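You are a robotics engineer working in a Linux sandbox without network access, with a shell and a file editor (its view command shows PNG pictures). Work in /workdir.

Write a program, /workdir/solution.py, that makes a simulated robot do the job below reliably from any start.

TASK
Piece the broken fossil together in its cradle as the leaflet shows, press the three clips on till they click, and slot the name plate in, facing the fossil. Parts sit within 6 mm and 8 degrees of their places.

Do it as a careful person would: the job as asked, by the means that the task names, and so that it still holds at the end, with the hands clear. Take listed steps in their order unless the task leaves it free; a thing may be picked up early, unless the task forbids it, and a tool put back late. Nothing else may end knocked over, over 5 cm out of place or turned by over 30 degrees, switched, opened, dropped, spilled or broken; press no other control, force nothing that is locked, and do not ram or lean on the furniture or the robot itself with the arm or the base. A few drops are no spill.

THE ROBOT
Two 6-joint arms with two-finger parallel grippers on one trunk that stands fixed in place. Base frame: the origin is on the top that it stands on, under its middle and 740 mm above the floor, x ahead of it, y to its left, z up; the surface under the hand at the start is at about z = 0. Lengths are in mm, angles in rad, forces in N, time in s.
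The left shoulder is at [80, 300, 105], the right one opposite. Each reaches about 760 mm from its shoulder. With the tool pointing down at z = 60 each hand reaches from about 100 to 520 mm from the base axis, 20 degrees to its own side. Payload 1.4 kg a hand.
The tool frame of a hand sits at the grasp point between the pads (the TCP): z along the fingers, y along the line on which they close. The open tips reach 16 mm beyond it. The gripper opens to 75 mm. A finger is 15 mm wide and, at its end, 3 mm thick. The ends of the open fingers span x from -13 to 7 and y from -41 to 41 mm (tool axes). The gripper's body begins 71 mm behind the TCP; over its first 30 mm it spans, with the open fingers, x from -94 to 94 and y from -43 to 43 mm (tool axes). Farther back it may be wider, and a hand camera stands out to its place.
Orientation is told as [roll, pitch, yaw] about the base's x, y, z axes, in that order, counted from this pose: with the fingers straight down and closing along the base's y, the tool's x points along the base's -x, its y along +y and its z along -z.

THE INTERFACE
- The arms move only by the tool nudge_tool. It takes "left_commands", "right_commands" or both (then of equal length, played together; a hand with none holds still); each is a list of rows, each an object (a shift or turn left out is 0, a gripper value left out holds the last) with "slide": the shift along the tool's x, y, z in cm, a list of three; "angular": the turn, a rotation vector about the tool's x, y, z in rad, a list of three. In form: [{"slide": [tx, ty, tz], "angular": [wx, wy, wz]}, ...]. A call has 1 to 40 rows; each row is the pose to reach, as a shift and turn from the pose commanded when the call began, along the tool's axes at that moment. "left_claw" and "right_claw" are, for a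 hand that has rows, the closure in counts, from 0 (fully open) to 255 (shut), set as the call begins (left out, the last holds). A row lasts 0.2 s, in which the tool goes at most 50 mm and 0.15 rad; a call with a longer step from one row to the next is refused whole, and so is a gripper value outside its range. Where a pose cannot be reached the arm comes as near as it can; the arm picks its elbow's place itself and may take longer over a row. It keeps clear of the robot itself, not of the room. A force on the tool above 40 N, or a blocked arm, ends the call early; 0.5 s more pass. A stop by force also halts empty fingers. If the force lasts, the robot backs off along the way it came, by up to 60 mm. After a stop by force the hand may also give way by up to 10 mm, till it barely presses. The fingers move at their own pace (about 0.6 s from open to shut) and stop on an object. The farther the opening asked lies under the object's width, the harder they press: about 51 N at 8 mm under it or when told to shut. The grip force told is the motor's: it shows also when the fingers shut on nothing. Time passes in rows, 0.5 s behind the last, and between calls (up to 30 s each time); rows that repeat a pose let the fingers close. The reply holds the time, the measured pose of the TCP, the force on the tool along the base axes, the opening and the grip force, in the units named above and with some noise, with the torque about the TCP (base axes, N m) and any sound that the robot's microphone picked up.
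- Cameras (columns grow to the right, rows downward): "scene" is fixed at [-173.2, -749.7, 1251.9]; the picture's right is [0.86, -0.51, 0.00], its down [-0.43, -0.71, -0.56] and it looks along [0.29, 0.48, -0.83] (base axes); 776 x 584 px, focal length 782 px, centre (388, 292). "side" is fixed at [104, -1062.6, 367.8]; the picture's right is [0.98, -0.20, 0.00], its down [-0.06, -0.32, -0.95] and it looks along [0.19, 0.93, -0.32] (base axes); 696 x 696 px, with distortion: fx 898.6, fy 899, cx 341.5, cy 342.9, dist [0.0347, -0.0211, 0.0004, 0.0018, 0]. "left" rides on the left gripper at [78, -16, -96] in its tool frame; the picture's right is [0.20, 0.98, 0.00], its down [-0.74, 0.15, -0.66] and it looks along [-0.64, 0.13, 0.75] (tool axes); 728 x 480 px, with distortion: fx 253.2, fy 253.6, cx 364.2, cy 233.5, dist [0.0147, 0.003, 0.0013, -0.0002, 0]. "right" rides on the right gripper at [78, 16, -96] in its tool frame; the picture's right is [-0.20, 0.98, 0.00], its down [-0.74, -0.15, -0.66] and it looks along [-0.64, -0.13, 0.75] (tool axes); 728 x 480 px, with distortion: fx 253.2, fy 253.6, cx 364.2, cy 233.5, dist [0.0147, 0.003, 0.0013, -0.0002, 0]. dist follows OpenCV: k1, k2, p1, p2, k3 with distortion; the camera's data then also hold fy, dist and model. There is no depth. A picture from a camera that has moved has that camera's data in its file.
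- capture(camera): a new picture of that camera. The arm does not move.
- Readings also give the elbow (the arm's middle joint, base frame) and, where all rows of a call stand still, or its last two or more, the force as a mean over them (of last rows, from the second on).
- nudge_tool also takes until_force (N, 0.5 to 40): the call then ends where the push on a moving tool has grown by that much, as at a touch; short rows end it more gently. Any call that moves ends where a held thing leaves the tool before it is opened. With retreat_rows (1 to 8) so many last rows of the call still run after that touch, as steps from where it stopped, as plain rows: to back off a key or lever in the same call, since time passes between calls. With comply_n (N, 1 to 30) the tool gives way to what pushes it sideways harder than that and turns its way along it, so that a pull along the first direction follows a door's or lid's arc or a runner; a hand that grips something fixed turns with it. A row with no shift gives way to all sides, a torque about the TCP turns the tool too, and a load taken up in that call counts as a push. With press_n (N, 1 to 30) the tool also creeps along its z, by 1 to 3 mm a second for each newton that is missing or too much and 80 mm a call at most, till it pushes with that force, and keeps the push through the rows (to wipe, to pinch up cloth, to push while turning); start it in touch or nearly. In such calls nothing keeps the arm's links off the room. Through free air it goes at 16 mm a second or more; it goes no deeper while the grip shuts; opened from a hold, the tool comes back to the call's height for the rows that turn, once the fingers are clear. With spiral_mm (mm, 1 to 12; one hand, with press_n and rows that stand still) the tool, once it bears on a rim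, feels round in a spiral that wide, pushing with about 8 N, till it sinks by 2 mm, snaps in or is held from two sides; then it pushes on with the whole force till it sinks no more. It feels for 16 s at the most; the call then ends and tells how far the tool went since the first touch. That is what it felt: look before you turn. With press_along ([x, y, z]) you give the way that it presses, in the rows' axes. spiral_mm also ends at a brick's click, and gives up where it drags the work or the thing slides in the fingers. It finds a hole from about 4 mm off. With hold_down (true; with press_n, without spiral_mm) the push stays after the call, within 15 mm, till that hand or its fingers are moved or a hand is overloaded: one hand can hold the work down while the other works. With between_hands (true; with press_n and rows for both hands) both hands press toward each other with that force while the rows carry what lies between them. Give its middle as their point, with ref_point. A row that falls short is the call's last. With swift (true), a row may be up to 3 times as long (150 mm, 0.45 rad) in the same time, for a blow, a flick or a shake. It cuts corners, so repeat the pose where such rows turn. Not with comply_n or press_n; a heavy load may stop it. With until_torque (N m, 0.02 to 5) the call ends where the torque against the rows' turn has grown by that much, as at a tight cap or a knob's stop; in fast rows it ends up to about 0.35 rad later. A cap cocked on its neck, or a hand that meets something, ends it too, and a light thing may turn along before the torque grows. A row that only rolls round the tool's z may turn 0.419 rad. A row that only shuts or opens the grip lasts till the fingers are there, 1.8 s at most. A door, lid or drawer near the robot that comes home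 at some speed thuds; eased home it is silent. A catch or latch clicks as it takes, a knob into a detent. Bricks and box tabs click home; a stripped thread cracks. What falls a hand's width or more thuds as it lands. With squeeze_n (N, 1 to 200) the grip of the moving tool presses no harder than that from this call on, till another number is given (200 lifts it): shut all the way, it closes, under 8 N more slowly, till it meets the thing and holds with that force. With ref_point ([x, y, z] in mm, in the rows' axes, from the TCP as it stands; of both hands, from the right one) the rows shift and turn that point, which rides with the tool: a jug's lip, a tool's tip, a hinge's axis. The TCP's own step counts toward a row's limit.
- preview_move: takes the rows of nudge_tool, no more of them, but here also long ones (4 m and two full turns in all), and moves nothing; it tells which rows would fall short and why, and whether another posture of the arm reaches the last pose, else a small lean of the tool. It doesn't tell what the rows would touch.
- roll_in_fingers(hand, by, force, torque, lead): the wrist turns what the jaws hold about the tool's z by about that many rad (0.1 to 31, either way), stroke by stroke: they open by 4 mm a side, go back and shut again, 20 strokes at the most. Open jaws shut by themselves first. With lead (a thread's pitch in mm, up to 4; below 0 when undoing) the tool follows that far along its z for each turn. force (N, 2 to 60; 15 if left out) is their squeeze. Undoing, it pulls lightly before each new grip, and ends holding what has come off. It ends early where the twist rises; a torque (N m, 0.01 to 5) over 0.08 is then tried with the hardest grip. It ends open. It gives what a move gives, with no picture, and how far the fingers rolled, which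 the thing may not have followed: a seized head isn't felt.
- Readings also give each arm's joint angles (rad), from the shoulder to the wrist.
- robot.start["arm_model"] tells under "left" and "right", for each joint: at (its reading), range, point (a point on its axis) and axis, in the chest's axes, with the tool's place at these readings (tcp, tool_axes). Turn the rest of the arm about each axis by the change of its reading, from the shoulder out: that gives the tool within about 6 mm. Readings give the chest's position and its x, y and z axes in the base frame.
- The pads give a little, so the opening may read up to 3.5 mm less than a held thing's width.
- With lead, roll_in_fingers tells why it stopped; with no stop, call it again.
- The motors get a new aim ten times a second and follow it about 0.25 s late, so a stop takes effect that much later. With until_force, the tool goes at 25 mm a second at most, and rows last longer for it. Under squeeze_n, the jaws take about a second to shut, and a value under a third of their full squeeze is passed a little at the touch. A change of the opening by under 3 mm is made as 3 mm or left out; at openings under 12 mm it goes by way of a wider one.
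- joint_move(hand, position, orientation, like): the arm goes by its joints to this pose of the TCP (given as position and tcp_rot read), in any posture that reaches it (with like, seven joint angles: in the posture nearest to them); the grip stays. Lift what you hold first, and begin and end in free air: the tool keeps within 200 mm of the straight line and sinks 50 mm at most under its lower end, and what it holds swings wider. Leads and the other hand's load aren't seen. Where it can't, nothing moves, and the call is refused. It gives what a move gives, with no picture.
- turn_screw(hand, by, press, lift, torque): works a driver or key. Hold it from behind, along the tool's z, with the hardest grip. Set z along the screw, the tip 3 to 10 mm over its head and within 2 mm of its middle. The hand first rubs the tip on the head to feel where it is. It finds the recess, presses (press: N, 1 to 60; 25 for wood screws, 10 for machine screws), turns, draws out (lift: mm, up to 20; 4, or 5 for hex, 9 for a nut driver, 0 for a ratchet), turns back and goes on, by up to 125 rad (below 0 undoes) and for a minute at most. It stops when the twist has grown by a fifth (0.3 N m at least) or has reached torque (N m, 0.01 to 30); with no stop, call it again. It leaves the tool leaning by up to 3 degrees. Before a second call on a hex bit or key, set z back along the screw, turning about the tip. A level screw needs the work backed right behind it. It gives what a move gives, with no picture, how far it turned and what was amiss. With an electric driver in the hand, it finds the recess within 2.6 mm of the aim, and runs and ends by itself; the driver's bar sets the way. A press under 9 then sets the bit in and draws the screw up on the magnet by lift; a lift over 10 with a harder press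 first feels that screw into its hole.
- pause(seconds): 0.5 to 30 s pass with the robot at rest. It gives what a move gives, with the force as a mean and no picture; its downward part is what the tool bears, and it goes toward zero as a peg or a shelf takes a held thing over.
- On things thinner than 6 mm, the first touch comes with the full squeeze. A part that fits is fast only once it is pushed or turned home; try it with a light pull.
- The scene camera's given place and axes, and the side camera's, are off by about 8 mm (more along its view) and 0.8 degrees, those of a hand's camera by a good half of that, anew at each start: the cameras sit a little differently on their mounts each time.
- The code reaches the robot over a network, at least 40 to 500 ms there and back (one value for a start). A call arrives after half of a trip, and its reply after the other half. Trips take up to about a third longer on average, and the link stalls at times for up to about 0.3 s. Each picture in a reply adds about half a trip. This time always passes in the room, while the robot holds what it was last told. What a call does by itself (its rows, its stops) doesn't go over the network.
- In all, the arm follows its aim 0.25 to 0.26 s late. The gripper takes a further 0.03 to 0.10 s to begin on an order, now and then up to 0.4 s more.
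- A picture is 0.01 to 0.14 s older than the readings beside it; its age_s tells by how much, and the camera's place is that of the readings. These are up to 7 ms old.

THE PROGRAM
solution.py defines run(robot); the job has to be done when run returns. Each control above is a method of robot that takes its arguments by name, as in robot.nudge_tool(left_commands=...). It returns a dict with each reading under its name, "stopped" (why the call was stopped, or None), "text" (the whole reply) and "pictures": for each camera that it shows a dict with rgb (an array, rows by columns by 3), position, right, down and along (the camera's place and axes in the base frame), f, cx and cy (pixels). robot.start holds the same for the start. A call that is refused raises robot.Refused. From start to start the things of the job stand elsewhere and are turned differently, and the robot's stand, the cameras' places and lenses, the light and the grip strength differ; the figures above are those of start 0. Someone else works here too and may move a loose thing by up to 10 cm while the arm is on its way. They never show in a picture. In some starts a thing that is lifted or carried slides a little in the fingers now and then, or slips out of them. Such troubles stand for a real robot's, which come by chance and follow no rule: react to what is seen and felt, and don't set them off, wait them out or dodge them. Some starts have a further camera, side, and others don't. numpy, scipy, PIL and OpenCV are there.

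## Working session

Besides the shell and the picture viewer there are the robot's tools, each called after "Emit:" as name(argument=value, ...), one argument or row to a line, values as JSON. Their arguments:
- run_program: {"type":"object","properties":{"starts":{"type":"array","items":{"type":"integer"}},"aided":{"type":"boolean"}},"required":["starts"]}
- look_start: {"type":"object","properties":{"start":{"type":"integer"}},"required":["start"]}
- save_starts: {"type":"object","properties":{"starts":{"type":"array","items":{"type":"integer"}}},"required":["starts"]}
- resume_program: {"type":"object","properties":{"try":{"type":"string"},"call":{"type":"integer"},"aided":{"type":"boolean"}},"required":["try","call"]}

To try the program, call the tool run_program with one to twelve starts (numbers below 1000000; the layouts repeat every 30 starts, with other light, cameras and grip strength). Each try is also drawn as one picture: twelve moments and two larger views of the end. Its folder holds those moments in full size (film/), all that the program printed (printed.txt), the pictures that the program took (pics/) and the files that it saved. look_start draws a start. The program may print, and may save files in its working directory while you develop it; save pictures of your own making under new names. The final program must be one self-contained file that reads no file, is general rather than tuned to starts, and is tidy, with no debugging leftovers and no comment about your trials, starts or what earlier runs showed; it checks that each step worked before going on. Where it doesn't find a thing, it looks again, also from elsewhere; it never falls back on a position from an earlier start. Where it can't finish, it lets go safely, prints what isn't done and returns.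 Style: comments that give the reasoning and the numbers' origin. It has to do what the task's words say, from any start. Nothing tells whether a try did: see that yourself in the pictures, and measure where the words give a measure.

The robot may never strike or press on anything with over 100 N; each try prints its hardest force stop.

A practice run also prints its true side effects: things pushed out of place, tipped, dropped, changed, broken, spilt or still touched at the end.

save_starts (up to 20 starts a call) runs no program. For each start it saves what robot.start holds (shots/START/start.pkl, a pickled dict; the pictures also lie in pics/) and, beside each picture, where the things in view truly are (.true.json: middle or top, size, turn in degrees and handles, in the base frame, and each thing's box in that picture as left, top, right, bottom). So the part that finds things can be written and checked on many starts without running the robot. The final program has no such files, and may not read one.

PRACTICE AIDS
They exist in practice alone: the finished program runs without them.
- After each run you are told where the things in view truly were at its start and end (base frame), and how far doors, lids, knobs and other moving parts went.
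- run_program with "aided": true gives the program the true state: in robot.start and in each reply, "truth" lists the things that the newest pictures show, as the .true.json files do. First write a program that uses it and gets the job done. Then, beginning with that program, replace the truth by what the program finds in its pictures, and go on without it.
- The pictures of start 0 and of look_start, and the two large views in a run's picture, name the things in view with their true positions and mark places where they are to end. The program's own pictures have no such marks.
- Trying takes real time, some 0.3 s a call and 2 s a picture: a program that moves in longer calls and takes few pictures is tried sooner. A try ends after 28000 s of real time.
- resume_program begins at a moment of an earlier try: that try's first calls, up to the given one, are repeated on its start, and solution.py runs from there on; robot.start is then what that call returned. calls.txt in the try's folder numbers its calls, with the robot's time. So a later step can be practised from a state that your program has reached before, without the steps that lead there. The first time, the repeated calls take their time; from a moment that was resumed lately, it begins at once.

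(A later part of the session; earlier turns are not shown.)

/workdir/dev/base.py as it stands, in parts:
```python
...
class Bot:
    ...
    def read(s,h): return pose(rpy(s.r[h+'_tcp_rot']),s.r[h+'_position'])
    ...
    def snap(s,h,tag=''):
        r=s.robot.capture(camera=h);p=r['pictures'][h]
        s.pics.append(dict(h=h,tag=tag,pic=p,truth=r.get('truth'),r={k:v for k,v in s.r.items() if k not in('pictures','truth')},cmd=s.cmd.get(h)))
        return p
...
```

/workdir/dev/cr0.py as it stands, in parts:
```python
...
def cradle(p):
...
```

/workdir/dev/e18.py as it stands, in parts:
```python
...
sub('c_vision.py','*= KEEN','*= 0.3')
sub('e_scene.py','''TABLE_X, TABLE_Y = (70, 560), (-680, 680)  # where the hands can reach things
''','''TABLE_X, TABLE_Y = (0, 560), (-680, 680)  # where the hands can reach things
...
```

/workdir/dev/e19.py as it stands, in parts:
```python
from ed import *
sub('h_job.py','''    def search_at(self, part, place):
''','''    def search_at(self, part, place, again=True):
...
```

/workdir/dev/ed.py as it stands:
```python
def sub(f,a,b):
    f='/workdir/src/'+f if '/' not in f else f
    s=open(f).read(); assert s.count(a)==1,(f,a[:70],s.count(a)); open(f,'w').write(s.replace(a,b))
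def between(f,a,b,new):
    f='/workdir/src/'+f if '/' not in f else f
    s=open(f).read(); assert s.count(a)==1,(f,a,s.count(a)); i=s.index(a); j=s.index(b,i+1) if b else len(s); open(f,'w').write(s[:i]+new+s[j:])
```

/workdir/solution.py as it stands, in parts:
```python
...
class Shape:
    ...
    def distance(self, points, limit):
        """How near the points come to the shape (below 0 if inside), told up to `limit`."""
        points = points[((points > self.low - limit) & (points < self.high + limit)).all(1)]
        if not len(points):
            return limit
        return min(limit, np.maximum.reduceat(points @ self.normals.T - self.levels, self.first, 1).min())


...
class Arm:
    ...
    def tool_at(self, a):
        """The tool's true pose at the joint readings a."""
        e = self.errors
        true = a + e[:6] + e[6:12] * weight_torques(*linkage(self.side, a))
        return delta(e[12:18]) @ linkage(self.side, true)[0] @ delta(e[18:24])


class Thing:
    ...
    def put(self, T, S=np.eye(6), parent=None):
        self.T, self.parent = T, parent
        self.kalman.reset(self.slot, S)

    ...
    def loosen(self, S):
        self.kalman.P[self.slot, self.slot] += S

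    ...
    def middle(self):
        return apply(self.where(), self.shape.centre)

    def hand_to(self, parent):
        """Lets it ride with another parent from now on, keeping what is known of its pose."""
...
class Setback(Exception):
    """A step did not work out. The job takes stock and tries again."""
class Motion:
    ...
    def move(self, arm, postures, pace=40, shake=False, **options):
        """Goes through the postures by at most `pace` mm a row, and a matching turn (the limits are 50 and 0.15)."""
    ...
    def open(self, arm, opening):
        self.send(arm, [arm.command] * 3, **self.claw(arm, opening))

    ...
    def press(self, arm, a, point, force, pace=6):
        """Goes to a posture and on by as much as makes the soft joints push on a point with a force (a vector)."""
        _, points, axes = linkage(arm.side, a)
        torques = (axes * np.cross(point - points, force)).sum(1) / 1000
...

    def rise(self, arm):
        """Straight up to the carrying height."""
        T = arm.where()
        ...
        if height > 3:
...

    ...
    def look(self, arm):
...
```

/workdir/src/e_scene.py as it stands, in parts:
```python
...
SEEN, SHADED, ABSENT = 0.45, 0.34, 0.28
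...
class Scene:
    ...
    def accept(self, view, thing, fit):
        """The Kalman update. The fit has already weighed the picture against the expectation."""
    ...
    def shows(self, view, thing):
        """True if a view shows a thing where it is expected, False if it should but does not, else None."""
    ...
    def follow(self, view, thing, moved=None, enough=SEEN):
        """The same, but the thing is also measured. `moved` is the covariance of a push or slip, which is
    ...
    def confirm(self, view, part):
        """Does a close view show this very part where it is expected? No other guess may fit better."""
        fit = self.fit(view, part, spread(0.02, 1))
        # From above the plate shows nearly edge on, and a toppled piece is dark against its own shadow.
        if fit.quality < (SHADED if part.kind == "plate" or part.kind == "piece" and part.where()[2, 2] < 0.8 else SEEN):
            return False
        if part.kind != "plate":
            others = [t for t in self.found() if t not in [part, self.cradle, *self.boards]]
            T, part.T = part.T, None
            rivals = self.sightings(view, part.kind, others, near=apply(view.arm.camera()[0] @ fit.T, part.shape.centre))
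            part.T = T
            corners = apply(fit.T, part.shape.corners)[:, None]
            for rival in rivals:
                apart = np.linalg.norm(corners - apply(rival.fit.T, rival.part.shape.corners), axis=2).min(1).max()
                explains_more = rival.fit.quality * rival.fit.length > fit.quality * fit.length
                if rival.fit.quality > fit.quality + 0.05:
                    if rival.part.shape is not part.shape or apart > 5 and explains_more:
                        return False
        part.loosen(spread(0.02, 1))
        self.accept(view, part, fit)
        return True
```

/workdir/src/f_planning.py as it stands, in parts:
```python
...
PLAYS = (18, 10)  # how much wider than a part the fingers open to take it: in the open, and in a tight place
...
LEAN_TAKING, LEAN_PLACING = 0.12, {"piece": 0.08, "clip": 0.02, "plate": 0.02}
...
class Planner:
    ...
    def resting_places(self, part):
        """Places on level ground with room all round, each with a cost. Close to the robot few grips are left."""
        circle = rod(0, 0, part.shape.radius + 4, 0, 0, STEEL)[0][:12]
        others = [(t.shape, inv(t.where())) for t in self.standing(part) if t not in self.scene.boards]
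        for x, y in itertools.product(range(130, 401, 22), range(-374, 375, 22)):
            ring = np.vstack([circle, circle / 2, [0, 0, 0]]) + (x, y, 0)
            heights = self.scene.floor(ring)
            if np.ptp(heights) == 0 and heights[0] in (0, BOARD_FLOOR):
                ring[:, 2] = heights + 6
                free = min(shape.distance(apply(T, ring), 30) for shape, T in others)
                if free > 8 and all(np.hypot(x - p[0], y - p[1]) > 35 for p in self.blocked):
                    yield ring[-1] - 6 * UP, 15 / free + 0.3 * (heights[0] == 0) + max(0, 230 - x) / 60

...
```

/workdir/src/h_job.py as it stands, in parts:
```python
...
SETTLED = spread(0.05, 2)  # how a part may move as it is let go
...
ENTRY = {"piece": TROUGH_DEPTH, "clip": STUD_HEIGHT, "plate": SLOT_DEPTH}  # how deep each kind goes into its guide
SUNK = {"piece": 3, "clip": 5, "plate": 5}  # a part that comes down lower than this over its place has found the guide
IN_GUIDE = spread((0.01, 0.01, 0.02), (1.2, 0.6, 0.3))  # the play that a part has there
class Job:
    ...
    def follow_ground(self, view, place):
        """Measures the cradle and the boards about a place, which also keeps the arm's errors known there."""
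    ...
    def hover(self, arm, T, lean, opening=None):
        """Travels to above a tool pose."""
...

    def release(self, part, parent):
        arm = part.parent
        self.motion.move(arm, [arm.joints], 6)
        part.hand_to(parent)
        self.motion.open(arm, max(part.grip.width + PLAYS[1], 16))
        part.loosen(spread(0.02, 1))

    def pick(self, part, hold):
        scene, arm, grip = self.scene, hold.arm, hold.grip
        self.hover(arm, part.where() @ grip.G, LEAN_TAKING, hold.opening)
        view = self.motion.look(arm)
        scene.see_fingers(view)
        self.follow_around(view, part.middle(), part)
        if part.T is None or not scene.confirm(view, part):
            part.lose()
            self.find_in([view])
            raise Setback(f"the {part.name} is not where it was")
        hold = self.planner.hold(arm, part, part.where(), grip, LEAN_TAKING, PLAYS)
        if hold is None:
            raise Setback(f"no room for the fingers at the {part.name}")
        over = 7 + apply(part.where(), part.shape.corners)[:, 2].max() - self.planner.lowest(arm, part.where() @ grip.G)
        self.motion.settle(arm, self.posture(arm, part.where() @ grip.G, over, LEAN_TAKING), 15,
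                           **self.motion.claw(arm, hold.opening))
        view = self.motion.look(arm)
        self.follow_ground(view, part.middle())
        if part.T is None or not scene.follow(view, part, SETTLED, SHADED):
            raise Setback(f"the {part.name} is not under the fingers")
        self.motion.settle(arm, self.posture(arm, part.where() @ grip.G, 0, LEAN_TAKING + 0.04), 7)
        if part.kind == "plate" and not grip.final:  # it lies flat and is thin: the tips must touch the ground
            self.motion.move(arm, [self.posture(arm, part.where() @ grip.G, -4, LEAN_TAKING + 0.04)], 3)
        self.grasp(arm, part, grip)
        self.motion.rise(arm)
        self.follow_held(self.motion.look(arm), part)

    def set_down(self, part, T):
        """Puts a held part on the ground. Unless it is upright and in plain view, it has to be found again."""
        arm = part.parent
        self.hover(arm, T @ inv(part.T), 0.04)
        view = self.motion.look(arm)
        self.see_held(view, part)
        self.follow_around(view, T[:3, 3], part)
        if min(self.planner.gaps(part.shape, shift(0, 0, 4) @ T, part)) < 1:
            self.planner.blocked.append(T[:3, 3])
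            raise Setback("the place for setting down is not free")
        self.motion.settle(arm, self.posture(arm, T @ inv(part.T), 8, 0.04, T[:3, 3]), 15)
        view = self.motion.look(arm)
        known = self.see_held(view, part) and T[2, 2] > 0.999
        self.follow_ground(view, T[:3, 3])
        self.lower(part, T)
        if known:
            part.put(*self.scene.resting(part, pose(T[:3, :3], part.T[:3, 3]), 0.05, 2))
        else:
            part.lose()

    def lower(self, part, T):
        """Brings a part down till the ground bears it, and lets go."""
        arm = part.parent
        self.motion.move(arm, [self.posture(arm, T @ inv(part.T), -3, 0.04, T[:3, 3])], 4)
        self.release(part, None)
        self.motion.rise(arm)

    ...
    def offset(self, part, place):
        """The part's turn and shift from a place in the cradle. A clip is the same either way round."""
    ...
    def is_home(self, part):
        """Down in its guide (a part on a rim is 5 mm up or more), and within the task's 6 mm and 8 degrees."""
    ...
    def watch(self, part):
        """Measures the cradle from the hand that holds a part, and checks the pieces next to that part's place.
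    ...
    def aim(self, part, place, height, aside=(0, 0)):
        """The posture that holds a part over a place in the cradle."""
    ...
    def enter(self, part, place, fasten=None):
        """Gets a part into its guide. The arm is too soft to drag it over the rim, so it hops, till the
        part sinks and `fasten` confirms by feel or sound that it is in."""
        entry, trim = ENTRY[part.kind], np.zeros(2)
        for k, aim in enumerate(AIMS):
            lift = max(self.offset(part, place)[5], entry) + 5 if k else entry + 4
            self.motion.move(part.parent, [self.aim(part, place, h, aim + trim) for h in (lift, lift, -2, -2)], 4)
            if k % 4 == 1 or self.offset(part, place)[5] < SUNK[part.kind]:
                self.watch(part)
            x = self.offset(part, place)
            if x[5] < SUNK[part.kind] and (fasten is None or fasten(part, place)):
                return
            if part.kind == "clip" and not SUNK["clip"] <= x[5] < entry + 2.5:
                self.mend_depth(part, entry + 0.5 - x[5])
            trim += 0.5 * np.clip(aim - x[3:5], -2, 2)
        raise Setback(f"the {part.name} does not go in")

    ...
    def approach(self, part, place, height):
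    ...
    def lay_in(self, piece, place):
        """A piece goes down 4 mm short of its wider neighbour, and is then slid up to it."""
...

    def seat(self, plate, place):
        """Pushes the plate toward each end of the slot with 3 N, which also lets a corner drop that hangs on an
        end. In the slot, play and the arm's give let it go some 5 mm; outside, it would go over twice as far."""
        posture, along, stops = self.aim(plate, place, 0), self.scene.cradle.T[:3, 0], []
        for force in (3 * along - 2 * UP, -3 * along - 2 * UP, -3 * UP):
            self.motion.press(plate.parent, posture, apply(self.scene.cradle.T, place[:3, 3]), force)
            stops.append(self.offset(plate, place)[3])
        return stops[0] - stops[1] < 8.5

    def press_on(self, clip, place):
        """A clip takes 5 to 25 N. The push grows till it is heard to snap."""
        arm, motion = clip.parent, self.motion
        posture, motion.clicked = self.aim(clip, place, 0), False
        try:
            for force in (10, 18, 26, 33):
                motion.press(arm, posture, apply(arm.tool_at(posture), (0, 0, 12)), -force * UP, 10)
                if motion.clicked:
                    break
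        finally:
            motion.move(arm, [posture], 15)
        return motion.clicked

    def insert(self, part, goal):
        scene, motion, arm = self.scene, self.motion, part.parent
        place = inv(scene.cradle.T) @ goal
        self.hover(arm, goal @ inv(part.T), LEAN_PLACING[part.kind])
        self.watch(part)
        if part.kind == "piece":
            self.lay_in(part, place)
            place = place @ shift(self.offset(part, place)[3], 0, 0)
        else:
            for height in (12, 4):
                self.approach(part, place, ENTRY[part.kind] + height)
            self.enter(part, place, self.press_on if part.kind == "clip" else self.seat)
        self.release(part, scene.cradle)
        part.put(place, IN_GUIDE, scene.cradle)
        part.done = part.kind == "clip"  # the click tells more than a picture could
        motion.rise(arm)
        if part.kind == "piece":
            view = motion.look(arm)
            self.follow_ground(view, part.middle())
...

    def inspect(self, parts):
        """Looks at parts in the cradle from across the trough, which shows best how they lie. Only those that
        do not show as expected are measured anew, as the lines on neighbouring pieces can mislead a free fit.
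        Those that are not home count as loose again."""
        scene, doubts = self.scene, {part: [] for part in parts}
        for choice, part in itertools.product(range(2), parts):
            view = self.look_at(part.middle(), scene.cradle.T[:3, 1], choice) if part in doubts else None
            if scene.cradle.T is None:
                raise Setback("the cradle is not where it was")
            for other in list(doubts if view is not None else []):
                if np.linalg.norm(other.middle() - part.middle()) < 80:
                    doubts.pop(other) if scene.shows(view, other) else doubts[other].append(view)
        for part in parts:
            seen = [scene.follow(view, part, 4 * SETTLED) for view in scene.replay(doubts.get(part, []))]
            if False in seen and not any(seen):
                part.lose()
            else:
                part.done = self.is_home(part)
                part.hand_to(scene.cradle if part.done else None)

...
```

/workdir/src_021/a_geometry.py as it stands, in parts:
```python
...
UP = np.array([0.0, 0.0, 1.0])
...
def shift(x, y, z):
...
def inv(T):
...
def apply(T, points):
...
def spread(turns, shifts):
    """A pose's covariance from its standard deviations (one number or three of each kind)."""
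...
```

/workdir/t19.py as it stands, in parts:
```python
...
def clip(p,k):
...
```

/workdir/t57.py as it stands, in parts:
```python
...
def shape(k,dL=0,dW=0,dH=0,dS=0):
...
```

```bash
cd /workdir && ./tq 024_start97 0 999 'name plate|plate|hop|press|SEAT|OFFSET' | tail -90
```

```text
465 hop [0.2 0.7 -0.0][-0.1 -1.4 6.3] F [1.4 0.2 2.5]
466 hop [0.1 0.6 -0.1][-0.8 1.3 2.9] F [1.3 0.6 1.3]
467 OFFSET [0.1 0.7 -0.1][-1.4 0.8 3.2]
468 press [-0.3 -3.0 -2.0] miss [-0.3 -3.2 2.9] [-0.3 -0.8 0.2] F [1.8 4.2 3.0] spare 0.11
469 press [0.3 3.0 -2.0] miss [0.3 5.2 2.3] [-0.2 0.9 -0.1] F [-1.8 -2.6 0.6] spare 0.11
470 press [-0.0 -0.0 -3.0] miss [0.9 1.5 -1.7] [0.1 0.3 0.3] F [-0.5 0.3 2.4] spare 0.11
470 SEAT False
471 hop [0.1 0.3 -0.5][-0.4 0.5 3.3] F [2.2 0.5 3.1]
472 OFFSET [0.1 0.3 -0.4][-0.7 0.7 3.3]
473 press [-0.3 -3.0 -2.0] miss [-0.2 -5.6 2.2] [-0.3 -1.5 0.4] F [-1.3 1.0 2.2] spare 0.11
474 press [0.3 3.0 -2.0] miss [0.5 5.3 2.6] [-0.2 0.8 -0.1] F [-0.2 -1.6 0.6] spare 0.11
475 press [-0.0 -0.0 -3.0] miss [0.9 2.4 -1.7] [-0.0 0.3 0.2] F [4.0 1.3 2.0] spare 0.11
475 SEAT False
476 hop [0.3 0.4 -0.0][1.7 -1.8 6.4] F [1.7 1.1 3.1]
477 OFFSET [0.2 0.5 -0.0][1.9 -2.5 6.2]
478 hop [-0.0 0.3 0.1][-0.3 0.5 2.7] F [-1.2 -0.1 -0.1]
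479 OFFSET [-0.0 0.3 0.0][0.2 1.0 3.1]
480 press [-0.3 -3.0 -2.0] miss [-0.1 -4.2 2.2] [-0.1 -0.9 0.2] F [0.8 1.2 3.3] spare 0.11
481 press [0.3 3.0 -2.0] miss [0.5 4.6 1.0] [-0.0 1.0 -0.1] F [0.9 -1.5 1.1] spare 0.10
482 press [-0.0 -0.0 -3.0] miss [0.9 0.7 -2.0] [0.1 0.1 0.2] F [0.8 1.9 1.5] spare 0.10
482 SEAT False
483 hop [0.2 0.5 -0.0][-1.2 -1.9 6.4] F [1.2 -0.2 3.9]
484 hop [0.1 0.4 -0.2][1.4 1.5 3.1] F [-0.1 0.0 2.2]
485 OFFSET [0.1 0.4 -0.1][0.6 1.3 3.3]
486 press [-0.3 -3.0 -2.0] miss [-0.3 -3.8 2.4] [-0.2 -0.9 0.2] F [0.2 1.7 3.3] spare 0.11
487 press [0.3 3.0 -2.0] miss [0.1 5.4 1.1] [0.1 1.1 -0.1] F [0.4 -0.9 0.8] spare 0.11
488 press [-0.0 -0.0 -3.0] miss [0.6 0.9 -2.6] [0.4 0.3 0.3] F [-1.8 -1.1 1.0] spare 0.11
488 SEAT False
489 hop [-0.2 0.4 -0.3][-2.2 0.8 3.1] F [0.9 0.1 2.5]
490 OFFSET [-0.1 0.4 -0.3][-2.1 1.0 3.4]
491 press [-0.3 -3.0 -2.0] miss [0.4 -2.7 2.4] [-0.3 -0.5 0.3] F [1.1 2.3 3.9] spare 0.11
492 press [0.3 3.0 -2.0] miss [0.3 5.3 1.0] [-0.1 0.9 -0.0] F [-0.9 -3.3 0.0] spare 0.11
493 press [-0.0 -0.0 -3.0] miss [0.8 1.8 -2.0] [0.1 0.0 0.3] F [0.7 0.5 1.6] spare 0.11
493 SEAT False
494 hop [-0.0 0.4 -0.1][1.2 -1.8 6.6] F [2.8 0.7 3.8]
495 hop [-0.0 0.4 -0.2][0.3 1.4 3.1] F [0.4 0.9 2.3]
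496 OFFSET [0.0 0.4 -0.1][0.1 1.3 3.5]
497 press [-0.3 -3.0 -2.0] miss [-0.0 -3.5 2.6] [-0.2 -0.9 0.1] F [0.7 1.7 3.5] spare 0.11
498 press [0.3 3.0 -2.0] miss [0.3 5.4 1.0] [-0.1 0.8 -0.1] F [-1.2 -2.6 0.0] spare 0.11
499 press [-0.0 -0.0 -3.0] miss [0.8 2.3 -1.9] [0.2 0.2 0.2] F [2.2 -0.2 1.3] spare 0.11
499 SEAT False
500 hop [0.3 0.6 0.1][-1.4 -1.2 6.4] F [1.7 -0.1 3.1]
501 hop [0.4 0.6 -0.2][2.2 1.1 3.5] F [-0.4 0.1 1.6]
502 OFFSET [0.4 0.6 -0.2][2.2 1.2 3.7]
503 press [-0.3 -3.0 -2.0] miss [-0.2 -5.9 2.5] [-0.3 -1.5 0.3] F [0.1 2.7 3.3] spare 0.11
504 press [0.3 3.0 -2.0] miss [0.1 5.1 2.0] [-0.3 0.8 -0.1] F [0.2 -2.2 -0.9] spare 0.11
505 press [-0.0 -0.0 -3.0] miss [1.0 2.1 -1.8] [0.1 0.1 0.3] F [0.6 -0.2 1.8] spare 0.11
505 SEAT False
506 hop [-0.0 0.2 -0.5][-1.0 1.5 3.1] F [1.4 1.0 2.1]
507 OFFSET [0.0 0.2 -0.4][-1.1 1.2 3.4]
508 press [-0.3 -3.0 -2.0] miss [-0.4 -3.2 2.5] [-0.3 -1.0 0.3] F [-1.5 0.7 2.3] spare 0.11
509 press [0.3 3.0 -2.0] miss [0.2 5.1 1.1] [0.1 1.1 0.1] F [-1.3 -1.8 0.6] spare 0.11
510 press [-0.0 -0.0 -3.0] miss [0.5 1.9 -1.7] [0.3 0.3 0.3] F [-0.1 0.0 1.1] spare 0.11
510 SEAT False
511 hop [-0.4 0.9 -0.2][-0.7 -3.4 6.5] F [2.8 0.6 5.2]
512 hop [-0.3 0.8 -0.3][0.8 1.4 3.4] F [1.4 0.1 2.8]
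513 OFFSET [-0.3 0.7 -0.3][0.3 1.1 3.8]
514 press [-0.3 -3.0 -2.0] miss [-0.2 -3.7 2.7] [-0.3 -1.0 0.3] F [1.1 2.5 4.8] spare 0.11
515 press [0.3 3.0 -2.0] miss [0.0 5.7 2.0] [-0.2 1.1 -0.2] F [-0.8 -2.1 1.0] spare 0.11
516 press [-0.0 -0.0 -3.0] miss [0.5 2.3 -1.9] [0.2 0.2 0.2] F [0.5 0.5 1.3] spare 0.11
516 SEAT False
517 hop [0.0 0.4 -0.3][-2.0 1.2 3.3] F [3.1 1.4 4.5]
518 OFFSET [0.0 0.3 -0.3][-1.6 1.4 3.6]
519 press [-0.3 -3.0 -2.0] miss [-0.0 -2.9 2.8] [-0.4 -0.8 0.4] F [1.1 1.9 3.9] spare 0.11
520 press [0.3 3.0 -2.0] miss [0.7 5.2 2.7] [-0.2 1.1 0.1] F [-1.0 -1.4 2.3] spare 0.11
521 press [-0.0 -0.0 -3.0] miss [0.6 2.1 -1.8] [0.1 0.3 0.3] F [0.4 0.7 2.6] spare 0.11
521 SEAT False
522 hop [-0.1 0.6 -0.3][2.4 -2.0 6.5] F [3.0 1.1 4.3]
522 PRINT the name plate does not go in.
522 STEP (home, right, 2.9, [0.04 -0.04 -1.00], [3.6 1.5 44.4], [439 -129 26], tilt 0, d, 0)
522 INSERT name plate
525 OFFSET [0.4 -1.1 -0.1][3.8 0.6 49.8]
527 OFFSET [-0.2 -0.2 -0.0][-0.7 -0.6 19.7]
530 OFFSET [0.0 0.1 -0.0][0.1 1.0 13.3]
531 hop [0.1 0.2 0.0][-0.0 0.1 1.6] F [2.2 1.0 1.2]
532 OFFSET [0.1 0.2 0.0][0.4 0.2 1.9]
533 press [-0.3 -3.0 -2.0] miss [-0.9 -6.8 1.0] [-0.4 -1.5 0.2] F [-0.9 0.7 2.5] spare 0.11
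534 press [0.3 3.0 -2.0] miss [-0.3 2.6 -0.1] [0.1 0.6 -0.2] F [-1.1 -3.3 1.0] spare 0.11
535 press [-0.0 -0.0 -3.0] miss [0.0 -1.0 -4.6] [0.3 -0.3 0.2] F [0.8 0.2 1.6] spare 0.11
535 SEAT False
536 hop [-0.0 -0.1 -0.0][0.0 -0.0 1.4] F [1.7 0.8 2.8]
537 OFFSET [-0.0 -0.1 -0.0][-0.1 -0.2 1.6]
538 press [-0.3 -3.0 -2.0] miss [-0.8 -3.8 0.9] [-0.0 -0.9 0.1] F [0.9 1.9 3.3] spare 0.11
539 press [0.3 3.0 -2.0] miss [-0.6 3.0 0.1] [-0.0 0.5 -0.3] F [-0.7 -2.9 0.6] spare 0.11
540 press [-0.0 -0.0 -3.0] miss [-0.3 -0.3 -4.5] [0.3 -0.4 0.0] F [0.3 -0.4 0.1] spare 0.11
540 SEAT True
540 ENTERED plate 2
545 HOME name plate True [0.0 0.0 0.0][0.0 -0.0 0.0]
546 PRINT The fossil is mounted.
546 END name plate True [0.0 0.0 0.0][0.0 -0.0 0.0]
```

```bash
cd /workdir && cat t87.py; cat t65.py; ./tq 024_start97 425 468 '' | head -90
```

```text
"""The plate's true tilt before its first hop, and the seat travels."""
import pickle,glob,re,sys,numpy as np
for d in sorted(sum((glob.glob('runs/%s_*'%r) for r in sys.argv[1:]),[])):
    L=open(d+'/trace.txt').read().split('\n')
    k=next((i for i,l in enumerate(L) if 'INSTALL name plate' in l),None)
    if k is None: continue
    L=L[k:];hops=[int(l.split()[0]) for l in L if ' hop ' in l]
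    if not hops: continue
    st,rec=pickle.load(open(d+'/rec.pkl','rb'))
    tr=[t for n,kw,r in rec[hops[0]-4:hops[0]] if n=='capture' for t in r.get('truth',[]) if t['name']=='name plate']
    P=[np.array(re.search(r'miss \[(.*?)\]',l).group(1).split(),float) for l in L if ' press ' in l]
    n=int(__import__('os').environ.get('N',3))
    trav=[np.linalg.norm((P[i+n-3]-P[i+n-2])[:2]) for i in range(0,len(P)-n+1,n)]
    sees=[re.search(r'True (.*?) L\d+ \[(.*?)\]\[(.*?)\]',l) for l in L if 'see name' in l and 'True' in l]
    print(d[5:],'tilt',tr[-1]['tilt'] if tr else '?','hops',len(hops),'travel',np.round(trav[:4],1).tolist(),'ry',[s.group(2).split()[1] for s in sees[:4]])
import sys; sys.path.insert(0,'/workdir/dev')
from load import *
run='runs/'+sys.argv[1]; a,b=int(sys.argv[2]),int(sys.argv[3]); pat=sys.argv[4]
start,log=load(run)
for i,(n,kw,r) in enumerate(log,1):
    if a<=i<=b and n=='capture' and 'truth' in r:
        tr=r['truth']; tr=tr['things'] if isinstance(tr,dict) else tr
        print(i,[(t['name'],np.round(t.get('centre',t.get('top')),1).tolist(),t.get('yaw'),t.get('tilt')) for t in tr if any(p in t['name'] for p in pat.split('|'))])
426 ==== INSTALL name plate t=788
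426 STEP (home, right, 1.4, [0.00 0.00 -1.00], [0.0 0.0 43.0], [439 -129 26], tilt 0, d, 0)
433 grasp off [0.2 -0.1 0.0][0.1 0.1 0.7] width 2.9 of 3.8
435 STEP (home, right, 0.9, [0.04 -0.04 -1.00], [3.9 1.1 42.6], [439 -129 26], tilt 0, d, 0)
```

```bash
cd /workdir && grep -n "PLATE\|SLOT\|STAND" src/b_shapes.py src/f_planning.py; sed -n 1,85p src/f_planning.py
```

```text
src/b_shapes.py:115:SLOT_Y, SLOT_DEPTH = 55.0, 9.0
src/b_shapes.py:117:STAND_AT = (50.0, 95.0, BOARD_FLOOR)  # the plate's stand on its board
src/b_shapes.py:167:    return Shape(solids + frame(0, SLOT_Y, (35.7, 3), (40.5, 7.1), DECK, DECK + SLOT_DEPTH, WOOD, SHADOW), 3.5)
src/b_shapes.py:204:STAND = Shape(frame(0, 0, (35.9, 2.7), (40.4, 7), 0, 8.7, (120, 80, 50), SHADOW), 2)
src/b_shapes.py:209:PLATE = Shape([box(-34.7, 34.7, -1.9, 1.9, 0, 45.8, (55, 52, 50), faces={2: (200, 195, 180)})], 1.5)
src/f_planning.py:43:    elif shape is PLATE:


# ------------------------------------------------------------------------------------- planning

# G is the tool's pose in the part's frame; only with a `final` grip can the part go into its place.
Grip = collections.namedtuple("Grip", "G width cost final number")
Hold = collections.namedtuple("Hold", "arm grip cost opening")
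Step = collections.namedtuple("Step", "cost hold kind T taker")  # kind is "home", "down" or "pass", to the pose T
TIP, TIP_HALF = 16.0, 6.3  # how far the fingers reach beyond the TCP, and their ends' half width
MARGIN = 0.03  # kept from the joints' limits, for corrections
PLAYS = (18, 10)  # how much wider than a part the fingers open to take it: in the open, and in a tight place
# How far the tool may lean from a grip where the reach is short. The closing pads turn a loose part
# that far, and a piece drops flat in the trough; clips and plate must go in straight.
LEAN_TAKING, LEAN_PLACING = 0.12, {"piece": 0.08, "clip": 0.02, "plate": 0.02}


def grip_family(tips, down, across, width, tilts, cost, final):
    """The fingers reach along `down` till their lowest corner is level with `tips`, and close along
    `across`: both ways round, and tilted about the line on which they close."""
    down, family = np.array(down, float), []
    for flip, tilt in itertools.product((1, -1), sorted({s * t for t in tilts for s in (1, -1)})):
        y = flip * np.array(across, float)
        R = np.c_[np.cross(y, down), y, down] @ ry(tilt)
        G = pose(R, tips - down * TIP_HALF * abs(math.sin(tilt)) - TIP * R[:, 2])
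        family.append(Grip(G, width, cost + 3 * tilt ** 2, final, None))
    return family


@functools.lru_cache(None)
def grips(shape):
    family = []
    if shape is CLIP:
        # It goes on held across its bar, with the tips clear of the fossil. One that lies on its side
        # is taken by a leg or by the bar's other two faces, and one on its back by a leg.
        for y in (0, -14, 14):
            family += grip_family((0, y, 24.2), -UP, (1, 0, 0), 10.1, (0, 0.25, 0.5), abs(y) / 10, True)
        for x, y in itertools.product((1, -1), (1, -1)):
            family += grip_family((3.3 * x, 19 * y, 27.8), (x, 0, 0), UP, 8.0, (0, 0.3, 0.6), 0, False)
            for z in (6, 12):
                family += grip_family((3.3 * x, STUD_Y * y, z), (x, 0, 0), (0, 1, 0), 10.4, (0, 0.3), 0.5, False)
        for y in (1, -1):
            family += grip_family((0, STUD_Y * y, 20), UP, (0, 1, 0), 10.4, (0, 0.3, 0.6), 0.5, False)
    elif shape is PLATE:
        # It goes in held by its faces. One that lies flat is taken by its edges, with the tips at the ground.
        for x in (0, -20, 20):
            family += grip_family((x, 0, 27), -UP, (0, 1, 0), 3.8, (0, 0.25, 0.5, 0.75, 1), abs(x) / 40, True)
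        for x, y in itertools.product((0, -12, 12), (1, -1)):
            family += grip_family((x, 1.5 * y, 22.9), (0, y, 0), UP, 45.8, (0, 0.2), 1 + abs(x) / 12, False)
            family += grip_family((0, 1.5 * y, 16 + x / 2), (0, y, 0), (1, 0, 0), 69.4, (0, 0.2), 4, False)
    else:
        # A piece is held where its two sides face each other, with the tips 3 mm above the trough's rim.
        k = PIECES.index(shape)
        x = half_width(PIECE_X[k]) * (abs(CUTS[k]) - abs(CUTS[k + 1])) / 2
        width = 2 * half_width(PIECE_X[k] + x)
        family += grip_family((x, 0, 7.5), -UP, (0, 1, 0), width, (0, 0.15, 0.3, 0.45, 0.6), 0, True)
        # One that has toppled is taken by the same sides from an end or from below, or by its top and bottom.
        for down in np.array([(1, 0, 0), (-1, 0, 0), (0, 0, 1)]):
            family += grip_family((x, 0, 8) + 3 * down, down, (0, 1, 0), width, (0, 0.3, 0.5, 0.65), 1, False)
        for down in np.array([(1, 0, 0), (-1, 0, 0), (0, 1, 0), (0, -1, 0)]):
            family += grip_family((0, 0, 10.4) + down, down, UP, 20.8, (0, 0.35), 2, False)
        # One whose sides are hemmed in is first taken out by its broken ends.
        across = unit(np.array([2, -CUTS[k] - CUTS[k + 1], 0]))
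        width = PIECE_LENGTH[k] * across[0] + 8 * abs(CUTS[k] - CUTS[k + 1])
        family += grip_family((0, 0, 7.5), -UP, across, width, (0, 0.3), 3, False)
    return [g._replace(number=n) for n, g in enumerate(family)
            if clearance(hand_shape(round(g.width + 8), 1), g.G, shape, np.eye(4), 2) > 1]


def rough_grips(shape, T):
    """Grips from above across a part's whole breadth, at every yaw: for one that has fallen into a tight place."""
    family = []
    for yaw, depth in itertools.product(np.radians(range(0, 180, 15)), (0.65, 0.35)):
        corners = apply(T, shape.corners) @ rz(yaw)
        size = np.ptp(corners, axis=0)
        tips = apply(inv(T), rz(yaw) @ (corners.max(0) - size * (0.5, 0.5, depth)))
        if size[1] < 60:
            family += grip_family(tips, -T[2, :3], rz(yaw)[:, 1] @ T[:3, :3], size[1], (0, 0.3),
                                  size[1] / 5 + 2 / depth, False)
    return [g._replace(number=-1 - n) for n, g in enumerate(family)]


def raised(arm, T, height, lean, pivot=None):
    """The joints for a tool pose moved up by a height, and how far the tool then leans outward about the
    pivot (or its tips); None if out of reach. The reach shrinks with height, so from 8 mm on it may lean more.
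    The first 25 mm go along the pads' plane, so that slanting fingers pass the part between them."""
```

```bash
cd /workdir && cat tq; awk '$1>=426 && $1<=468' runs/024_start97/trace.txt | cut -c1-170; python t65.py 024_start97 426 546 'name plate|cradle' | cut -c1-200
```

```text
#!/bin/bash
# tq RUN FROM TO [extra pattern]: the main events only
awk -v a=${2:-0} -v b=${3:-99999} '$1>=a && $1<=b' runs/$1/trace.txt | grep -E "PRINT|FOUND|STEP|INSTALL|FIND|grasp${4:+|$4}" | sed -E "s/ from the wide end//; s/Trying again: //; s/'//g; s/daring/d/; s/ +/ /g" | cut -c1-${W:-120}
426 ==== INSTALL name plate t=788
426   HOME name plate False [-0.4 -0.1 9.9][340.3 30.1 -17.0]
426 STEP ('home', 'right', '1.4', '[0.00 0.00 -1.00]', '[0.0 0.0 43.0]', '[439 -129 26]', 'tilt 0', 'daring', 0)
426 PICK name plate
429     see board True 0.93 0.93 L932 [-0.0 0.1 -0.1][-0.4 -0.6 -0.1] 
429     see name pla True 0.58 L329 [-0.8 0.3 0.1][0.5 -1.1 -0.1] 
430     settle miss [-0.7 -0.9 -0.2] [-3 0 1 0 1 -0]
431     see board True 0.92 0.92 L1014 [0.1 -0.1 -0.0][0.1 0.2 0.3] 
431     see name pla True 0.52 0.69 L394 [-4.5 1.7 0.0][1.9 -4.2 -2.6] 
432     settle miss [0.0 0.2 -0.7] [2 1 0 -0 -3 -2]
433   grasp off [0.2 -0.1 0.0][0.1 0.1 0.7] width 2.9 of 3.8
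435     see name pla True 0.65 0.77 L241 [2.0 2.0 -0.8][-5.6 0.4 0.1] inhand [2.0 2.0 -0.8][-5.6 0.4 0.1]
435 STEP ('home', 'right', '0.9', '[0.04 -0.04 -1.00]', '[3.9 1.1 42.6]', '[439 -129 26]', 'tilt 0', 'daring', 0)
435 INSERT name plate
437     see name pla True 0.70 0.78 L250 [0.3 0.1 -0.2][0.3 -0.1 -1.8] inhand [0.3 0.1 -0.2][0.3 -0.1 -1.8]
437     see cradle True 0.80 0.80 L1726 [-0.2 -0.1 -0.1][-0.4 -0.3 -0.4] 
437   OFFSET [0.6 0.1 0.1][0.2 4.1 46.4]
438     settle miss [0.4 -0.5 -0.1] [-1 3 -4 3 -0 -0]
439     see cradle True 0.79 0.80 L1646 [-0.1 -0.0 0.0][0.4 0.1 -0.4] 
439   OFFSET [0.0 -0.0 -0.1][0.2 1.0 21.4]
440     settle miss [0.3 -0.0 -0.5] [-1 1 1 -3 1 3]
441     see cradle True 0.77 0.77 L1602 [-0.0 0.0 0.0][0.2 0.1 -0.3] 
441   OFFSET [0.0 0.1 0.1][-0.3 0.7 12.7]
442     hop [0.2 0.2 0.0][-0.7 1.0 2.7] F [0.7 0.0 2.7]
443     see cradle True 0.78 0.78 L1478 [0.0 0.0 -0.1][-0.3 -0.0 -0.3] 
443   OFFSET [0.2 0.2 0.1][-0.5 1.0 3.0]
444     press [-0.3 -3.0 -2.0] miss [-0.2 -4.0 2.2] [-0.4 -0.9 0.1] F [0.3 2.0 3.4] spare 0.11
445     press [0.3 3.0 -2.0] miss [0.6 4.5 0.9] [-0.1 0.8 -0.0] F [-2.0 -3.0 0.4] spare 0.11
446     press [-0.0 -0.0 -3.0] miss [0.3 1.2 -2.1] [0.1 0.0 0.2] F [0.0 -0.1 1.7] spare 0.11
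446   SEAT False
447     hop [0.1 0.5 -0.0][-0.8 -0.9 6.5] F [0.6 0.4 3.4]
448     see cradle True 0.77 0.77 L1568 [0.1 -0.0 0.0][0.6 0.7 -0.1] 
448   OFFSET [-0.0 0.5 -0.0][-1.3 -1.5 6.5]
449     hop [-0.0 0.5 -0.3][-0.9 0.9 2.8] F [1.3 0.1 1.4]
450     see cradle True 0.73 0.77 L1344 [-0.0 0.0 -0.1][0.2 -0.1 -0.2] 
450   OFFSET [0.0 0.5 -0.2][-1.3 0.9 3.0]
451     press [-0.3 -3.0 -2.0] miss [-0.5 -2.7 2.3] [-0.2 -0.6 0.1] F [0.9 2.3 4.1] spare 0.11
452     press [0.3 3.0 -2.0] miss [0.4 5.5 2.9] [-0.1 1.0 -0.3] F [-0.6 -2.2 0.1] spare 0.11
453     press [-0.0 -0.0 -3.0] miss [0.4 1.5 -2.1] [0.1 0.2 0.3] F [1.6 1.1 1.6] spare 0.11
453   SEAT False
454     hop [0.4 0.4 -0.1][-1.4 0.8 2.7] F [2.2 0.2 3.3]
455     see cradle True 0.73 0.73 L1546 [0.0 -0.0 -0.0][0.0 0.1 -0.2] 
455   OFFSET [0.4 0.4 -0.1][-1.5 0.8 2.9]
456     press [-0.3 -3.0 -2.0] miss [-0.5 -4.1 2.2] [-0.3 -1.3 0.4] F [-1.2 2.5 3.5] spare 0.11
457     press [0.3 3.0 -2.0] miss [0.4 5.3 2.0] [0.1 1.1 -0.1] F [4.1 -0.5 2.4] spare 0.11
458     press [-0.0 -0.0 -3.0] miss [-0.1 2.5 -2.1] [0.2 0.3 0.2] F [-2.5 -0.8 0.4] spare 0.11
458   SEAT False
459     hop [-0.2 0.7 -0.1][1.1 -0.7 6.4] F [3.0 2.1 4.5]
460     hop [-0.1 0.7 0.0][-0.9 0.8 3.1] F [0.5 -0.1 2.5]
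461     see cradle True 0.78 0.78 L1482 [-0.0 0.1 0.0][-0.7 -0.5 -0.5] 
461   OFFSET [-0.1 0.6 -0.0][-0.2 1.2 3.6]
462     press [-0.3 -3.0 -2.0] miss [0.1 -3.6 2.6] [-0.3 -0.9 0.4] F [0.4 1.9 3.5] spare 0.11
463     press [0.3 3.0 -2.0] miss [0.7 4.6 0.9] [0.0 0.9 -0.0] F [0.4 -1.9 0.3] spare 0.11
464     press [-0.0 -0.0 -3.0] miss [0.8 1.5 -1.9] [0.3 0.2 0.2] F [0.3 0.9 1.5] spare 0.11
464   SEAT False
465     hop [0.2 0.7 -0.0][-0.1 -1.4 6.3] F [1.4 0.2 2.5]
466     hop [0.1 0.6 -0.1][-0.8 1.3 2.9] F [1.3 0.6 1.3]
467     see cradle True 0.73 0.74 L1535 [0.0 -0.0 -0.1][0.6 0.5 -0.3] 
467   OFFSET [0.1 0.7 -0.1][-1.4 0.8 3.2]
468     press [-0.3 -3.0 -2.0] miss [-0.3 -3.2 2.9] [-0.3 -0.8 0.2] F [1.8 4.2 3.0] spare 0.11
429 [('fossil cradle', [385.0, -128.0, 18.0], -96.0, 0), ('name plate', [432.0, -476.0, 32.0], -87.0, 0)]
431 [('fossil cradle', [385.0, -128.0, 18.0], -96.0, 0), ('name plate', [432.0, -476.0, 32.0], -87.0, 0)]
435 [('fossil cradle', [385.0, -128.0, 18.0], -96.0, 0), ('name plate', [433.0, -476.0, 100.0], -87.0, 4)]
437 [('fossil cradle', [385.0, -128.0, 18.0], -96.0, 0), ('name plate', [444.0, -136.0, 100.0], -95.0, 4)]
439 [('fossil cradle', [385.0, -128.0, 18.0], -96.0, 0), ('name plate', [441.0, -136.0, 75.0], -95.0, 5)]
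441 [('fossil cradle', [385.0, -128.0, 18.0], -96.0, 0), ('name plate', [441.0, -135.0, 66.0], -95.0, 5)]
443 [('fossil cradle', [385.0, -128.0, 18.0], -96.0, 0), ('name plate', [441.0, -135.0, 56.0], -95.0, 4)]
448 [('fossil cradle', [385.0, -128.0, 18.0], -96.0, 0), ('name plate', [439.0, -134.0, 60.0], -95.0, 4)]
450 [('fossil cradle', [385.0, -128.0, 18.0], -96.0, 0), ('name plate', [441.0, -134.0, 56.0], -95.0, 4)]
455 [('fossil cradle', [385.0, -128.0, 18.0], -96.0, 0), ('name plate', [441.0, -134.0, 56.0], -95.0, 4)]
461 [('fossil cradle', [385.0, -128.0, 18.0], -96.0, 0), ('name plate', [441.0, -136.0, 56.0], -95.0, 4)]
467 [('fossil cradle', [385.0, -128.0, 18.0], -96.0, 0), ('name plate', [441.0, -134.0, 56.0], -95.0, 4)]
472 [('fossil cradle', [385.0, -128.0, 18.0], -96.0, 0), ('name plate', [440.0, -135.0, 56.0], -96.0, 4)]
477 [('fossil cradle', [385.0, -128.0, 18.0], -96.0, 0), ('name plate', [437.0, -137.0, 60.0], -95.0, 4)]
479 [('fossil cradle', [385.0, -128.0, 18.0], -96.0, 0), ('name plate', [441.0, -136.0, 56.0], -95.0, 4)]
485 [('fossil cradle', [385.0, -128.0, 18.0], -96.0, 0), ('name plate', [441.0, -136.0, 56.0], -95.0, 4)]
490 [('fossil cradle', [385.0, -128.0, 18.0], -96.0, 0), ('name plate', [441.0, -134.0, 56.0], -96.0, 4)]
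496 [('fossil cradle', [385.0, -128.0, 18.0], -96.0, 0), ('name plate', [441.0, -136.0, 56.0], -95.0, 4)]
502 [('fossil cradle', [385.0, -128.0, 18.0], -96.0, 0), ('name plate', [440.0, -138.0, 57.0], -96.0, 4)]
507 [('fossil cradle', [385.0, -128.0, 18.0], -96.0, 0), ('name plate', [441.0, -134.0, 56.0], -96.0, 4)]
513 [('fossil cradle', [385.0, -128.0, 18.0], -96.0, 0), ('name plate', [441.0, -136.0, 57.0], -96.0, 4)]
518 [('fossil cradle', [385.0, -128.0, 18.0], -96.0, 0), ('name plate', [441.0, -134.0, 56.0], -96.0, 4)]
525 [('fossil cradle', [385.0, -128.0, 18.0], -96.0, 0), ('name plate', [441.0, -137.0, 105.0], -96.0, 3)]
527 [('fossil cradle', [385.0, -128.0, 18.0], -96.0, 0), ('name plate', [440.0, -133.0, 75.0], -96.0, 3)]
530 [('fossil cradle', [385.0, -128.0, 18.0], -96.0, 0), ('name plate', [442.0, -134.0, 68.0], -96.0, 3)]
532 [('fossil cradle', [385.0, -128.0, 18.0], -96.0, 0), ('name plate', [441.0, -134.0, 57.0], -96.0, 3)]
537 [('fossil cradle', [385.0, -128.0, 18.0], -96.0, 0), ('name plate', [440.0, -134.0, 57.0], -96.0, 3)]
545 [('fossil cradle', [385.0, -128.0, 18.0], -96.0, 0), ('name plate', [440.0, -134.0, 49.0], -96.0, 0)]
```

```bash
cd /workdir && python t87.py 017 021 023 024
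```

```text
017_start0 tilt 0 hops 3 travel [5.6] ry ['0.2', '-0.2', '0.1', '-0.3']
017_start1 tilt 0 hops 1 travel [4.2] ry ['0.1', '-0.0', '-0.0', '-0.0']
017_start19 tilt 1 hops 1 travel [4.9] ry ['0.3', '0.3', '-0.2', '-0.0']
017_start2 tilt 0 hops 1 travel [4.0] ry ['0.1', '-0.0', '0.0', '0.0']
017_start24 tilt 1 hops 1 travel [5.0] ry ['0.3', '0.2', '-0.2', '0.1']
017_start27 tilt 1 hops 9 travel [5.1] ry ['0.0', '-0.3', '0.6', '-1.8']
017_start3 tilt 0 hops 1 travel [4.2] ry ['0.2', '-0.2', '0.1', '0.1']
017_start8 tilt 4 hops 3 travel [3.9] ry ['-1.4', '-0.4', '2.3', '-0.1']
021_start61 tilt 0 hops 1 travel [4.5] ry ['-0.2', '-0.1', '-0.3', '0.3']
021_start62 tilt 0 hops 3 travel [4.5] ry ['0.1', '0.1', '-0.0', '-0.1']
021_start63 tilt 0 hops 2 travel [4.0] ry ['1.4', '-0.0', '-1.7', '-0.4']
021_start67 tilt 0 hops 1 travel [5.2] ry ['-0.1', '-0.1', '-0.5', '0.4']
021_start68 tilt 2 hops 2 travel [4.0] ry ['0.4', '0.4', '0.4', '0.2']
021_start71 tilt 1 hops 1 travel [5.3] ry ['0.3', '0.1', '-0.0', '-0.1']
021_start76 tilt 1 hops 44 travel [5.5] ry ['-0.6', '-1.4', '1.0', '0.3']
021_start79 tilt 2 hops 1 travel [5.4] ry ['-0.4', '0.1', '1.7', '0.3']
021_start84 tilt 1 hops 1 travel [5.0] ry ['0.1', '-1.0', '1.4', '-2.8']
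021_start86 tilt 0 hops 5 travel [5.1] ry ['0.9', '0.3', '-1.1', '0.1']
023_start24 tilt 1 hops 7 travel [5.0] ry ['0.5', '0.4', '-0.5', '-4.6']
023_start48 tilt 0 hops 1 travel [5.0] ry ['-0.0', '-0.2', '0.2', '-0.0']
023_start66 tilt 0 hops 3 travel [3.6] ry ['-0.5', '0.1', '0.2', '3.1']
023_start89 tilt 0 hops 3 travel [6.1] ry ['0.0', '-0.1', '0.1', '0.0']
024_start100 tilt 2 hops 15 travel [12.0, 13.5, 14.2, 14.9] ry ['-0.2', '3.9', '-1.5', '-0.6']
024_start101 tilt 1 hops 1 travel [5.1] ry ['0.4', '0.7', '0.4', '-1.0']
024_start90 tilt 0 hops 1 travel [5.2] ry ['-0.1', '0.0', '3.3', '-0.1']
024_start92 tilt 0 hops 1 travel [4.3] ry ['-0.4', '-0.3', '0.3', '0.2']
024_start93 tilt 0 hops 1 travel [4.3] ry ['-0.1', '-0.2', '0.3', '0.0']
024_start94 tilt 1 hops 2 travel [5.4] ry ['0.1', '-0.1', '0.3', '0.1']
024_start95 tilt 0 hops 1 travel [5.8] ry ['0.0', '0.2', '0.1', '0.2']
024_start96 tilt 0 hops 1 travel [5.0] ry ['-0.2', '-0.0', '0.4', '-0.0']
024_start97 tilt 5 hops 25 travel [8.5, 8.2, 9.4, 8.2] ry ['0.3', '1.7', '2.0', '0.1']
024_start98 tilt 2 hops 115 travel [] ry ['-0.1', '-0.3', '0.2', '0.1']
024_start99 tilt 0 hops 1 travel [6.0] ry ['0.0', '-0.2', '0.3', '0.2']
```

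```bash
cd /workdir && cp -r src src_024 && cat > dev/e20.py <<'EOF'
from ed import *
H='h_job.py'
between(H,'    def release(self, part, parent):','    def pick(self','''    def release(self, arm, part):
        """Takes the strain off the arm first, so that it does not spring against the part as the fingers open."""
        with contextlib.suppress(Setback):
            self.motion.move(arm, [arm.joints], 6)
        if part.parent is arm:
            part.hand_to(None)
        for _ in range(3):  # a stop by force halts the fingers, too
            with contextlib.suppress(Setback):
                return self.motion.open(arm, max(part.grip.width + PLAYS[1], 16))

''')
sub(H,'''        if part.T is None or not scene.follow(view, part, SETTLED, SHADED):
            raise Setback(f"the {part.name} is not under the fingers")
''','''        # In its stand the plate cannot have settled, and a free fit would take the stand's edges for its own.
        if part.T is None or not scene.follow(view, part, None if part.parent else SETTLED, SHADED):
            raise Setback(f"the {part.name} is not under the fingers")
''')
sub(H,'''        self.release(part, None)
''','''        self.release(arm, part)
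''')
sub(H,'''        if known:
            part.put(*self''','''        if known and part.T is not None:
            part.put(*self''')
sub(H,'''            if k % 4 == 1 or self.offset(part, place)[5] < SUNK[part.kind]:
''','''            if part.kind == "clip" and self.motion.clicked:  # an easy one needs no more than the hop
                return
            if k % 4 == 1 or self.offset(part, place)[5] < SUNK[part.kind]:
''')
between(H,'    def seat(self, plate, place):','    def inspect(self','''    def seat(self, plate, place):
        """Pushes the plate to and fro along the slot with 3 N, and down after each push, so that a corner that
        hangs on an end drops in. In the slot, play and the arm's give then let it go some 5 mm; outside, 12 or more."""
        posture, along, stops = self.aim(plate, place, 0), self.scene.cradle.T[:3, 0], []
        point = apply(self.scene.cradle.T, place[:3, 3])
        for way in (1, -1, 1):
            self.motion.press(plate.parent, posture, point, 3 * way * along - 2 * UP)
            stops.append(self.offset(plate, place)[3])
            self.motion.press(plate.parent, posture, point, -3 * UP)
        return stops[2] - stops[1] < 8.5

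    def press_on(self, clip, place):
        """A clip takes 5 to 25 N. The push grows till it is heard to snap."""
        arm, motion, posture = clip.parent, self.motion, self.aim(clip, place, 0)
        try:
            for force in (10, 18, 26, 33):
                motion.press(arm, posture, apply(arm.tool_at(posture), (0, 0, 12)), -force * UP, 10)
                if motion.clicked:
                    break
        finally:
            motion.move(arm, [posture], 15)
        return motion.clicked

    def push_in(self, part, place):
        """Puts a clip on its studs or the plate in its slot. Once a clip has snapped it is home, whatever else
        went wrong, and must be let go: lifted again, it would take the cradle along."""
        self.motion.clicked = False
        try:
            for height in (12, 4):
                self.approach(part, place, ENTRY[part.kind] + height)
            self.enter(part, place, self.press_on if part.kind == "clip" else self.seat)
        except Setback:
            if part.kind != "clip" or not self.motion.clicked:
                raise

    def insert(self, part, goal):
        scene, motion, arm = self.scene, self.motion, part.parent
        place = inv(scene.cradle.T) @ goal
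        self.hover(arm, goal @ inv(part.T), LEAN_PLACING[part.kind])
        self.watch(part)
        if part.kind == "piece":
            self.lay_in(part, place)
            place = place @ shift(self.offset(part, place)[3], 0, 0)
        else:
            self.push_in(part, place)
        self.release(arm, part)
        part.put(place, IN_GUIDE, scene.cradle)
        part.done = part.kind == "clip"  # the click tells more than a picture could
        motion.rise(arm)
        if part.kind == "piece":
            view = motion.look(arm)
            self.follow_ground(view, part.middle())
            part.done = part.T is not None and bool(scene.shows(view, part)) and self.is_home(part)

''')
sub('f_planning.py','free = min(shape.distance(apply(T, ring), 30) for shape, T in others)','free = min([30] + [shape.distance(apply(T, ring), 30) for shape, T in others])')
E='e_scene.py'
sub(E,'''        fit = self.fit(view, part, spread(0.02, 1))
        # From above''','''        nudged = spread(0.02, 1) * (part.parent is None)  # in its stand, the plate goes with the board
        fit = self.fit(view, part, nudged)
        # From above''')
sub(E,'''        part.loosen(spread(0.02, 1))
        self.accept(view, part, fit)
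        return True''','''        part.loosen(nudged)
        self.accept(view, part, fit)
        return True''')
EOF
cd dev && python e20.py && cd .. && python dev/build.py dev/trace.py dev/rec.py && python -c "import ast;ast.parse(open('solution.py').read())" && cat src/a_geometry.py | sed -n 1,60p; cat dev/build.py; cat dev/rec.py
```

```text
2373 lines
"""Mounts the broken fossil in its cradle: nine pieces, three clips and the name plate.

The trough, the studs and the slot leave about 1 mm of play, while the arms' readings are off by
several degrees. So the hand cameras do the measuring: models of the things are fitted to the edges
in their pictures, and one Kalman filter keeps the things' poses together with each arm's errors.
A small planner chooses arm and grip. Where one grip cannot bring a part home, the part is set down
and taken anew, or passed to the other hand.

Lengths are in mm and angles in rad. Poses are 4x4 matrices; a small change of a pose is a 6-vector
(turn, shift) in that pose's own axes.
"""
import collections
import contextlib
import copy
import functools
import itertools
import math

import cv2
import numpy as np
from scipy.linalg import block_diag
from scipy.optimize import linear_sum_assignment

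# ------------------------------------------------------------------------------------- geometry

DOWN = np.diag([-1.0, 1.0, -1.0])  # the tool's axes at roll = pitch = yaw = 0
UP = np.array([0.0, 0.0, 1.0])


def rx(a):
    c, s = math.cos(a), math.sin(a)
    return np.array([[1, 0, 0], [0, c, -s], [0, s, c]])


def ry(a):
    c, s = math.cos(a), math.sin(a)
    return np.array([[c, 0, s], [0, 1, 0], [-s, 0, c]])


def rz(a):
    c, s = math.cos(a), math.sin(a)
    return np.array([[c, -s, 0], [s, c, 0], [0, 0, 1]])


def pose(R=None, t=(0, 0, 0)):
    T = np.eye(4)
    if R is not None:
        T[:3, :3] = R
    T[:3, 3] = t
    return T


def shift(x, y, z):
    return pose(None, (x, y, z))


def inv(T):
    return pose(T[:3, :3].T, -T[:3, :3].T @ T[:3, 3])


import glob,sys
def source(): return ''.join(open(f).read() for f in sorted(glob.glob('/workdir/src/[a-z]_*.py')))
if __name__=='__main__':
    s=source()
    for f in sys.argv[1:]: s+=open(f).read()
    compile(s,'solution.py','exec');open('/workdir/solution.py','w').write(s);print(s.count('\n'),'lines')


class _Recorder:
    def __init__(s, robot):
        s._r, s.start, s.Refused, s.log = robot, robot.start, robot.Refused, []

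    @staticmethod
    def _slim(r):
        return {**r, 'pictures': {k: {a: b for a, b in p.items() if a != 'rgb'} for k, p in r.get('pictures', {}).items()}}

    def __getattr__(s, name):
        def call(**kw):
            r = getattr(s._r, name)(**kw)
            s.log.append((name, kw, s._slim(r)))
            return r
        return call


_run = run


def run(robot):
    import pickle, time
    rec = _Recorder(robot)
    out = _instrument(rec)
    try:
        _run(rec)
    finally:
        open('trace.txt', 'w').write('\n'.join(out))
        pickle.dump((rec._slim(rec.start), rec.log), open('rec.pkl', 'wb'))
```

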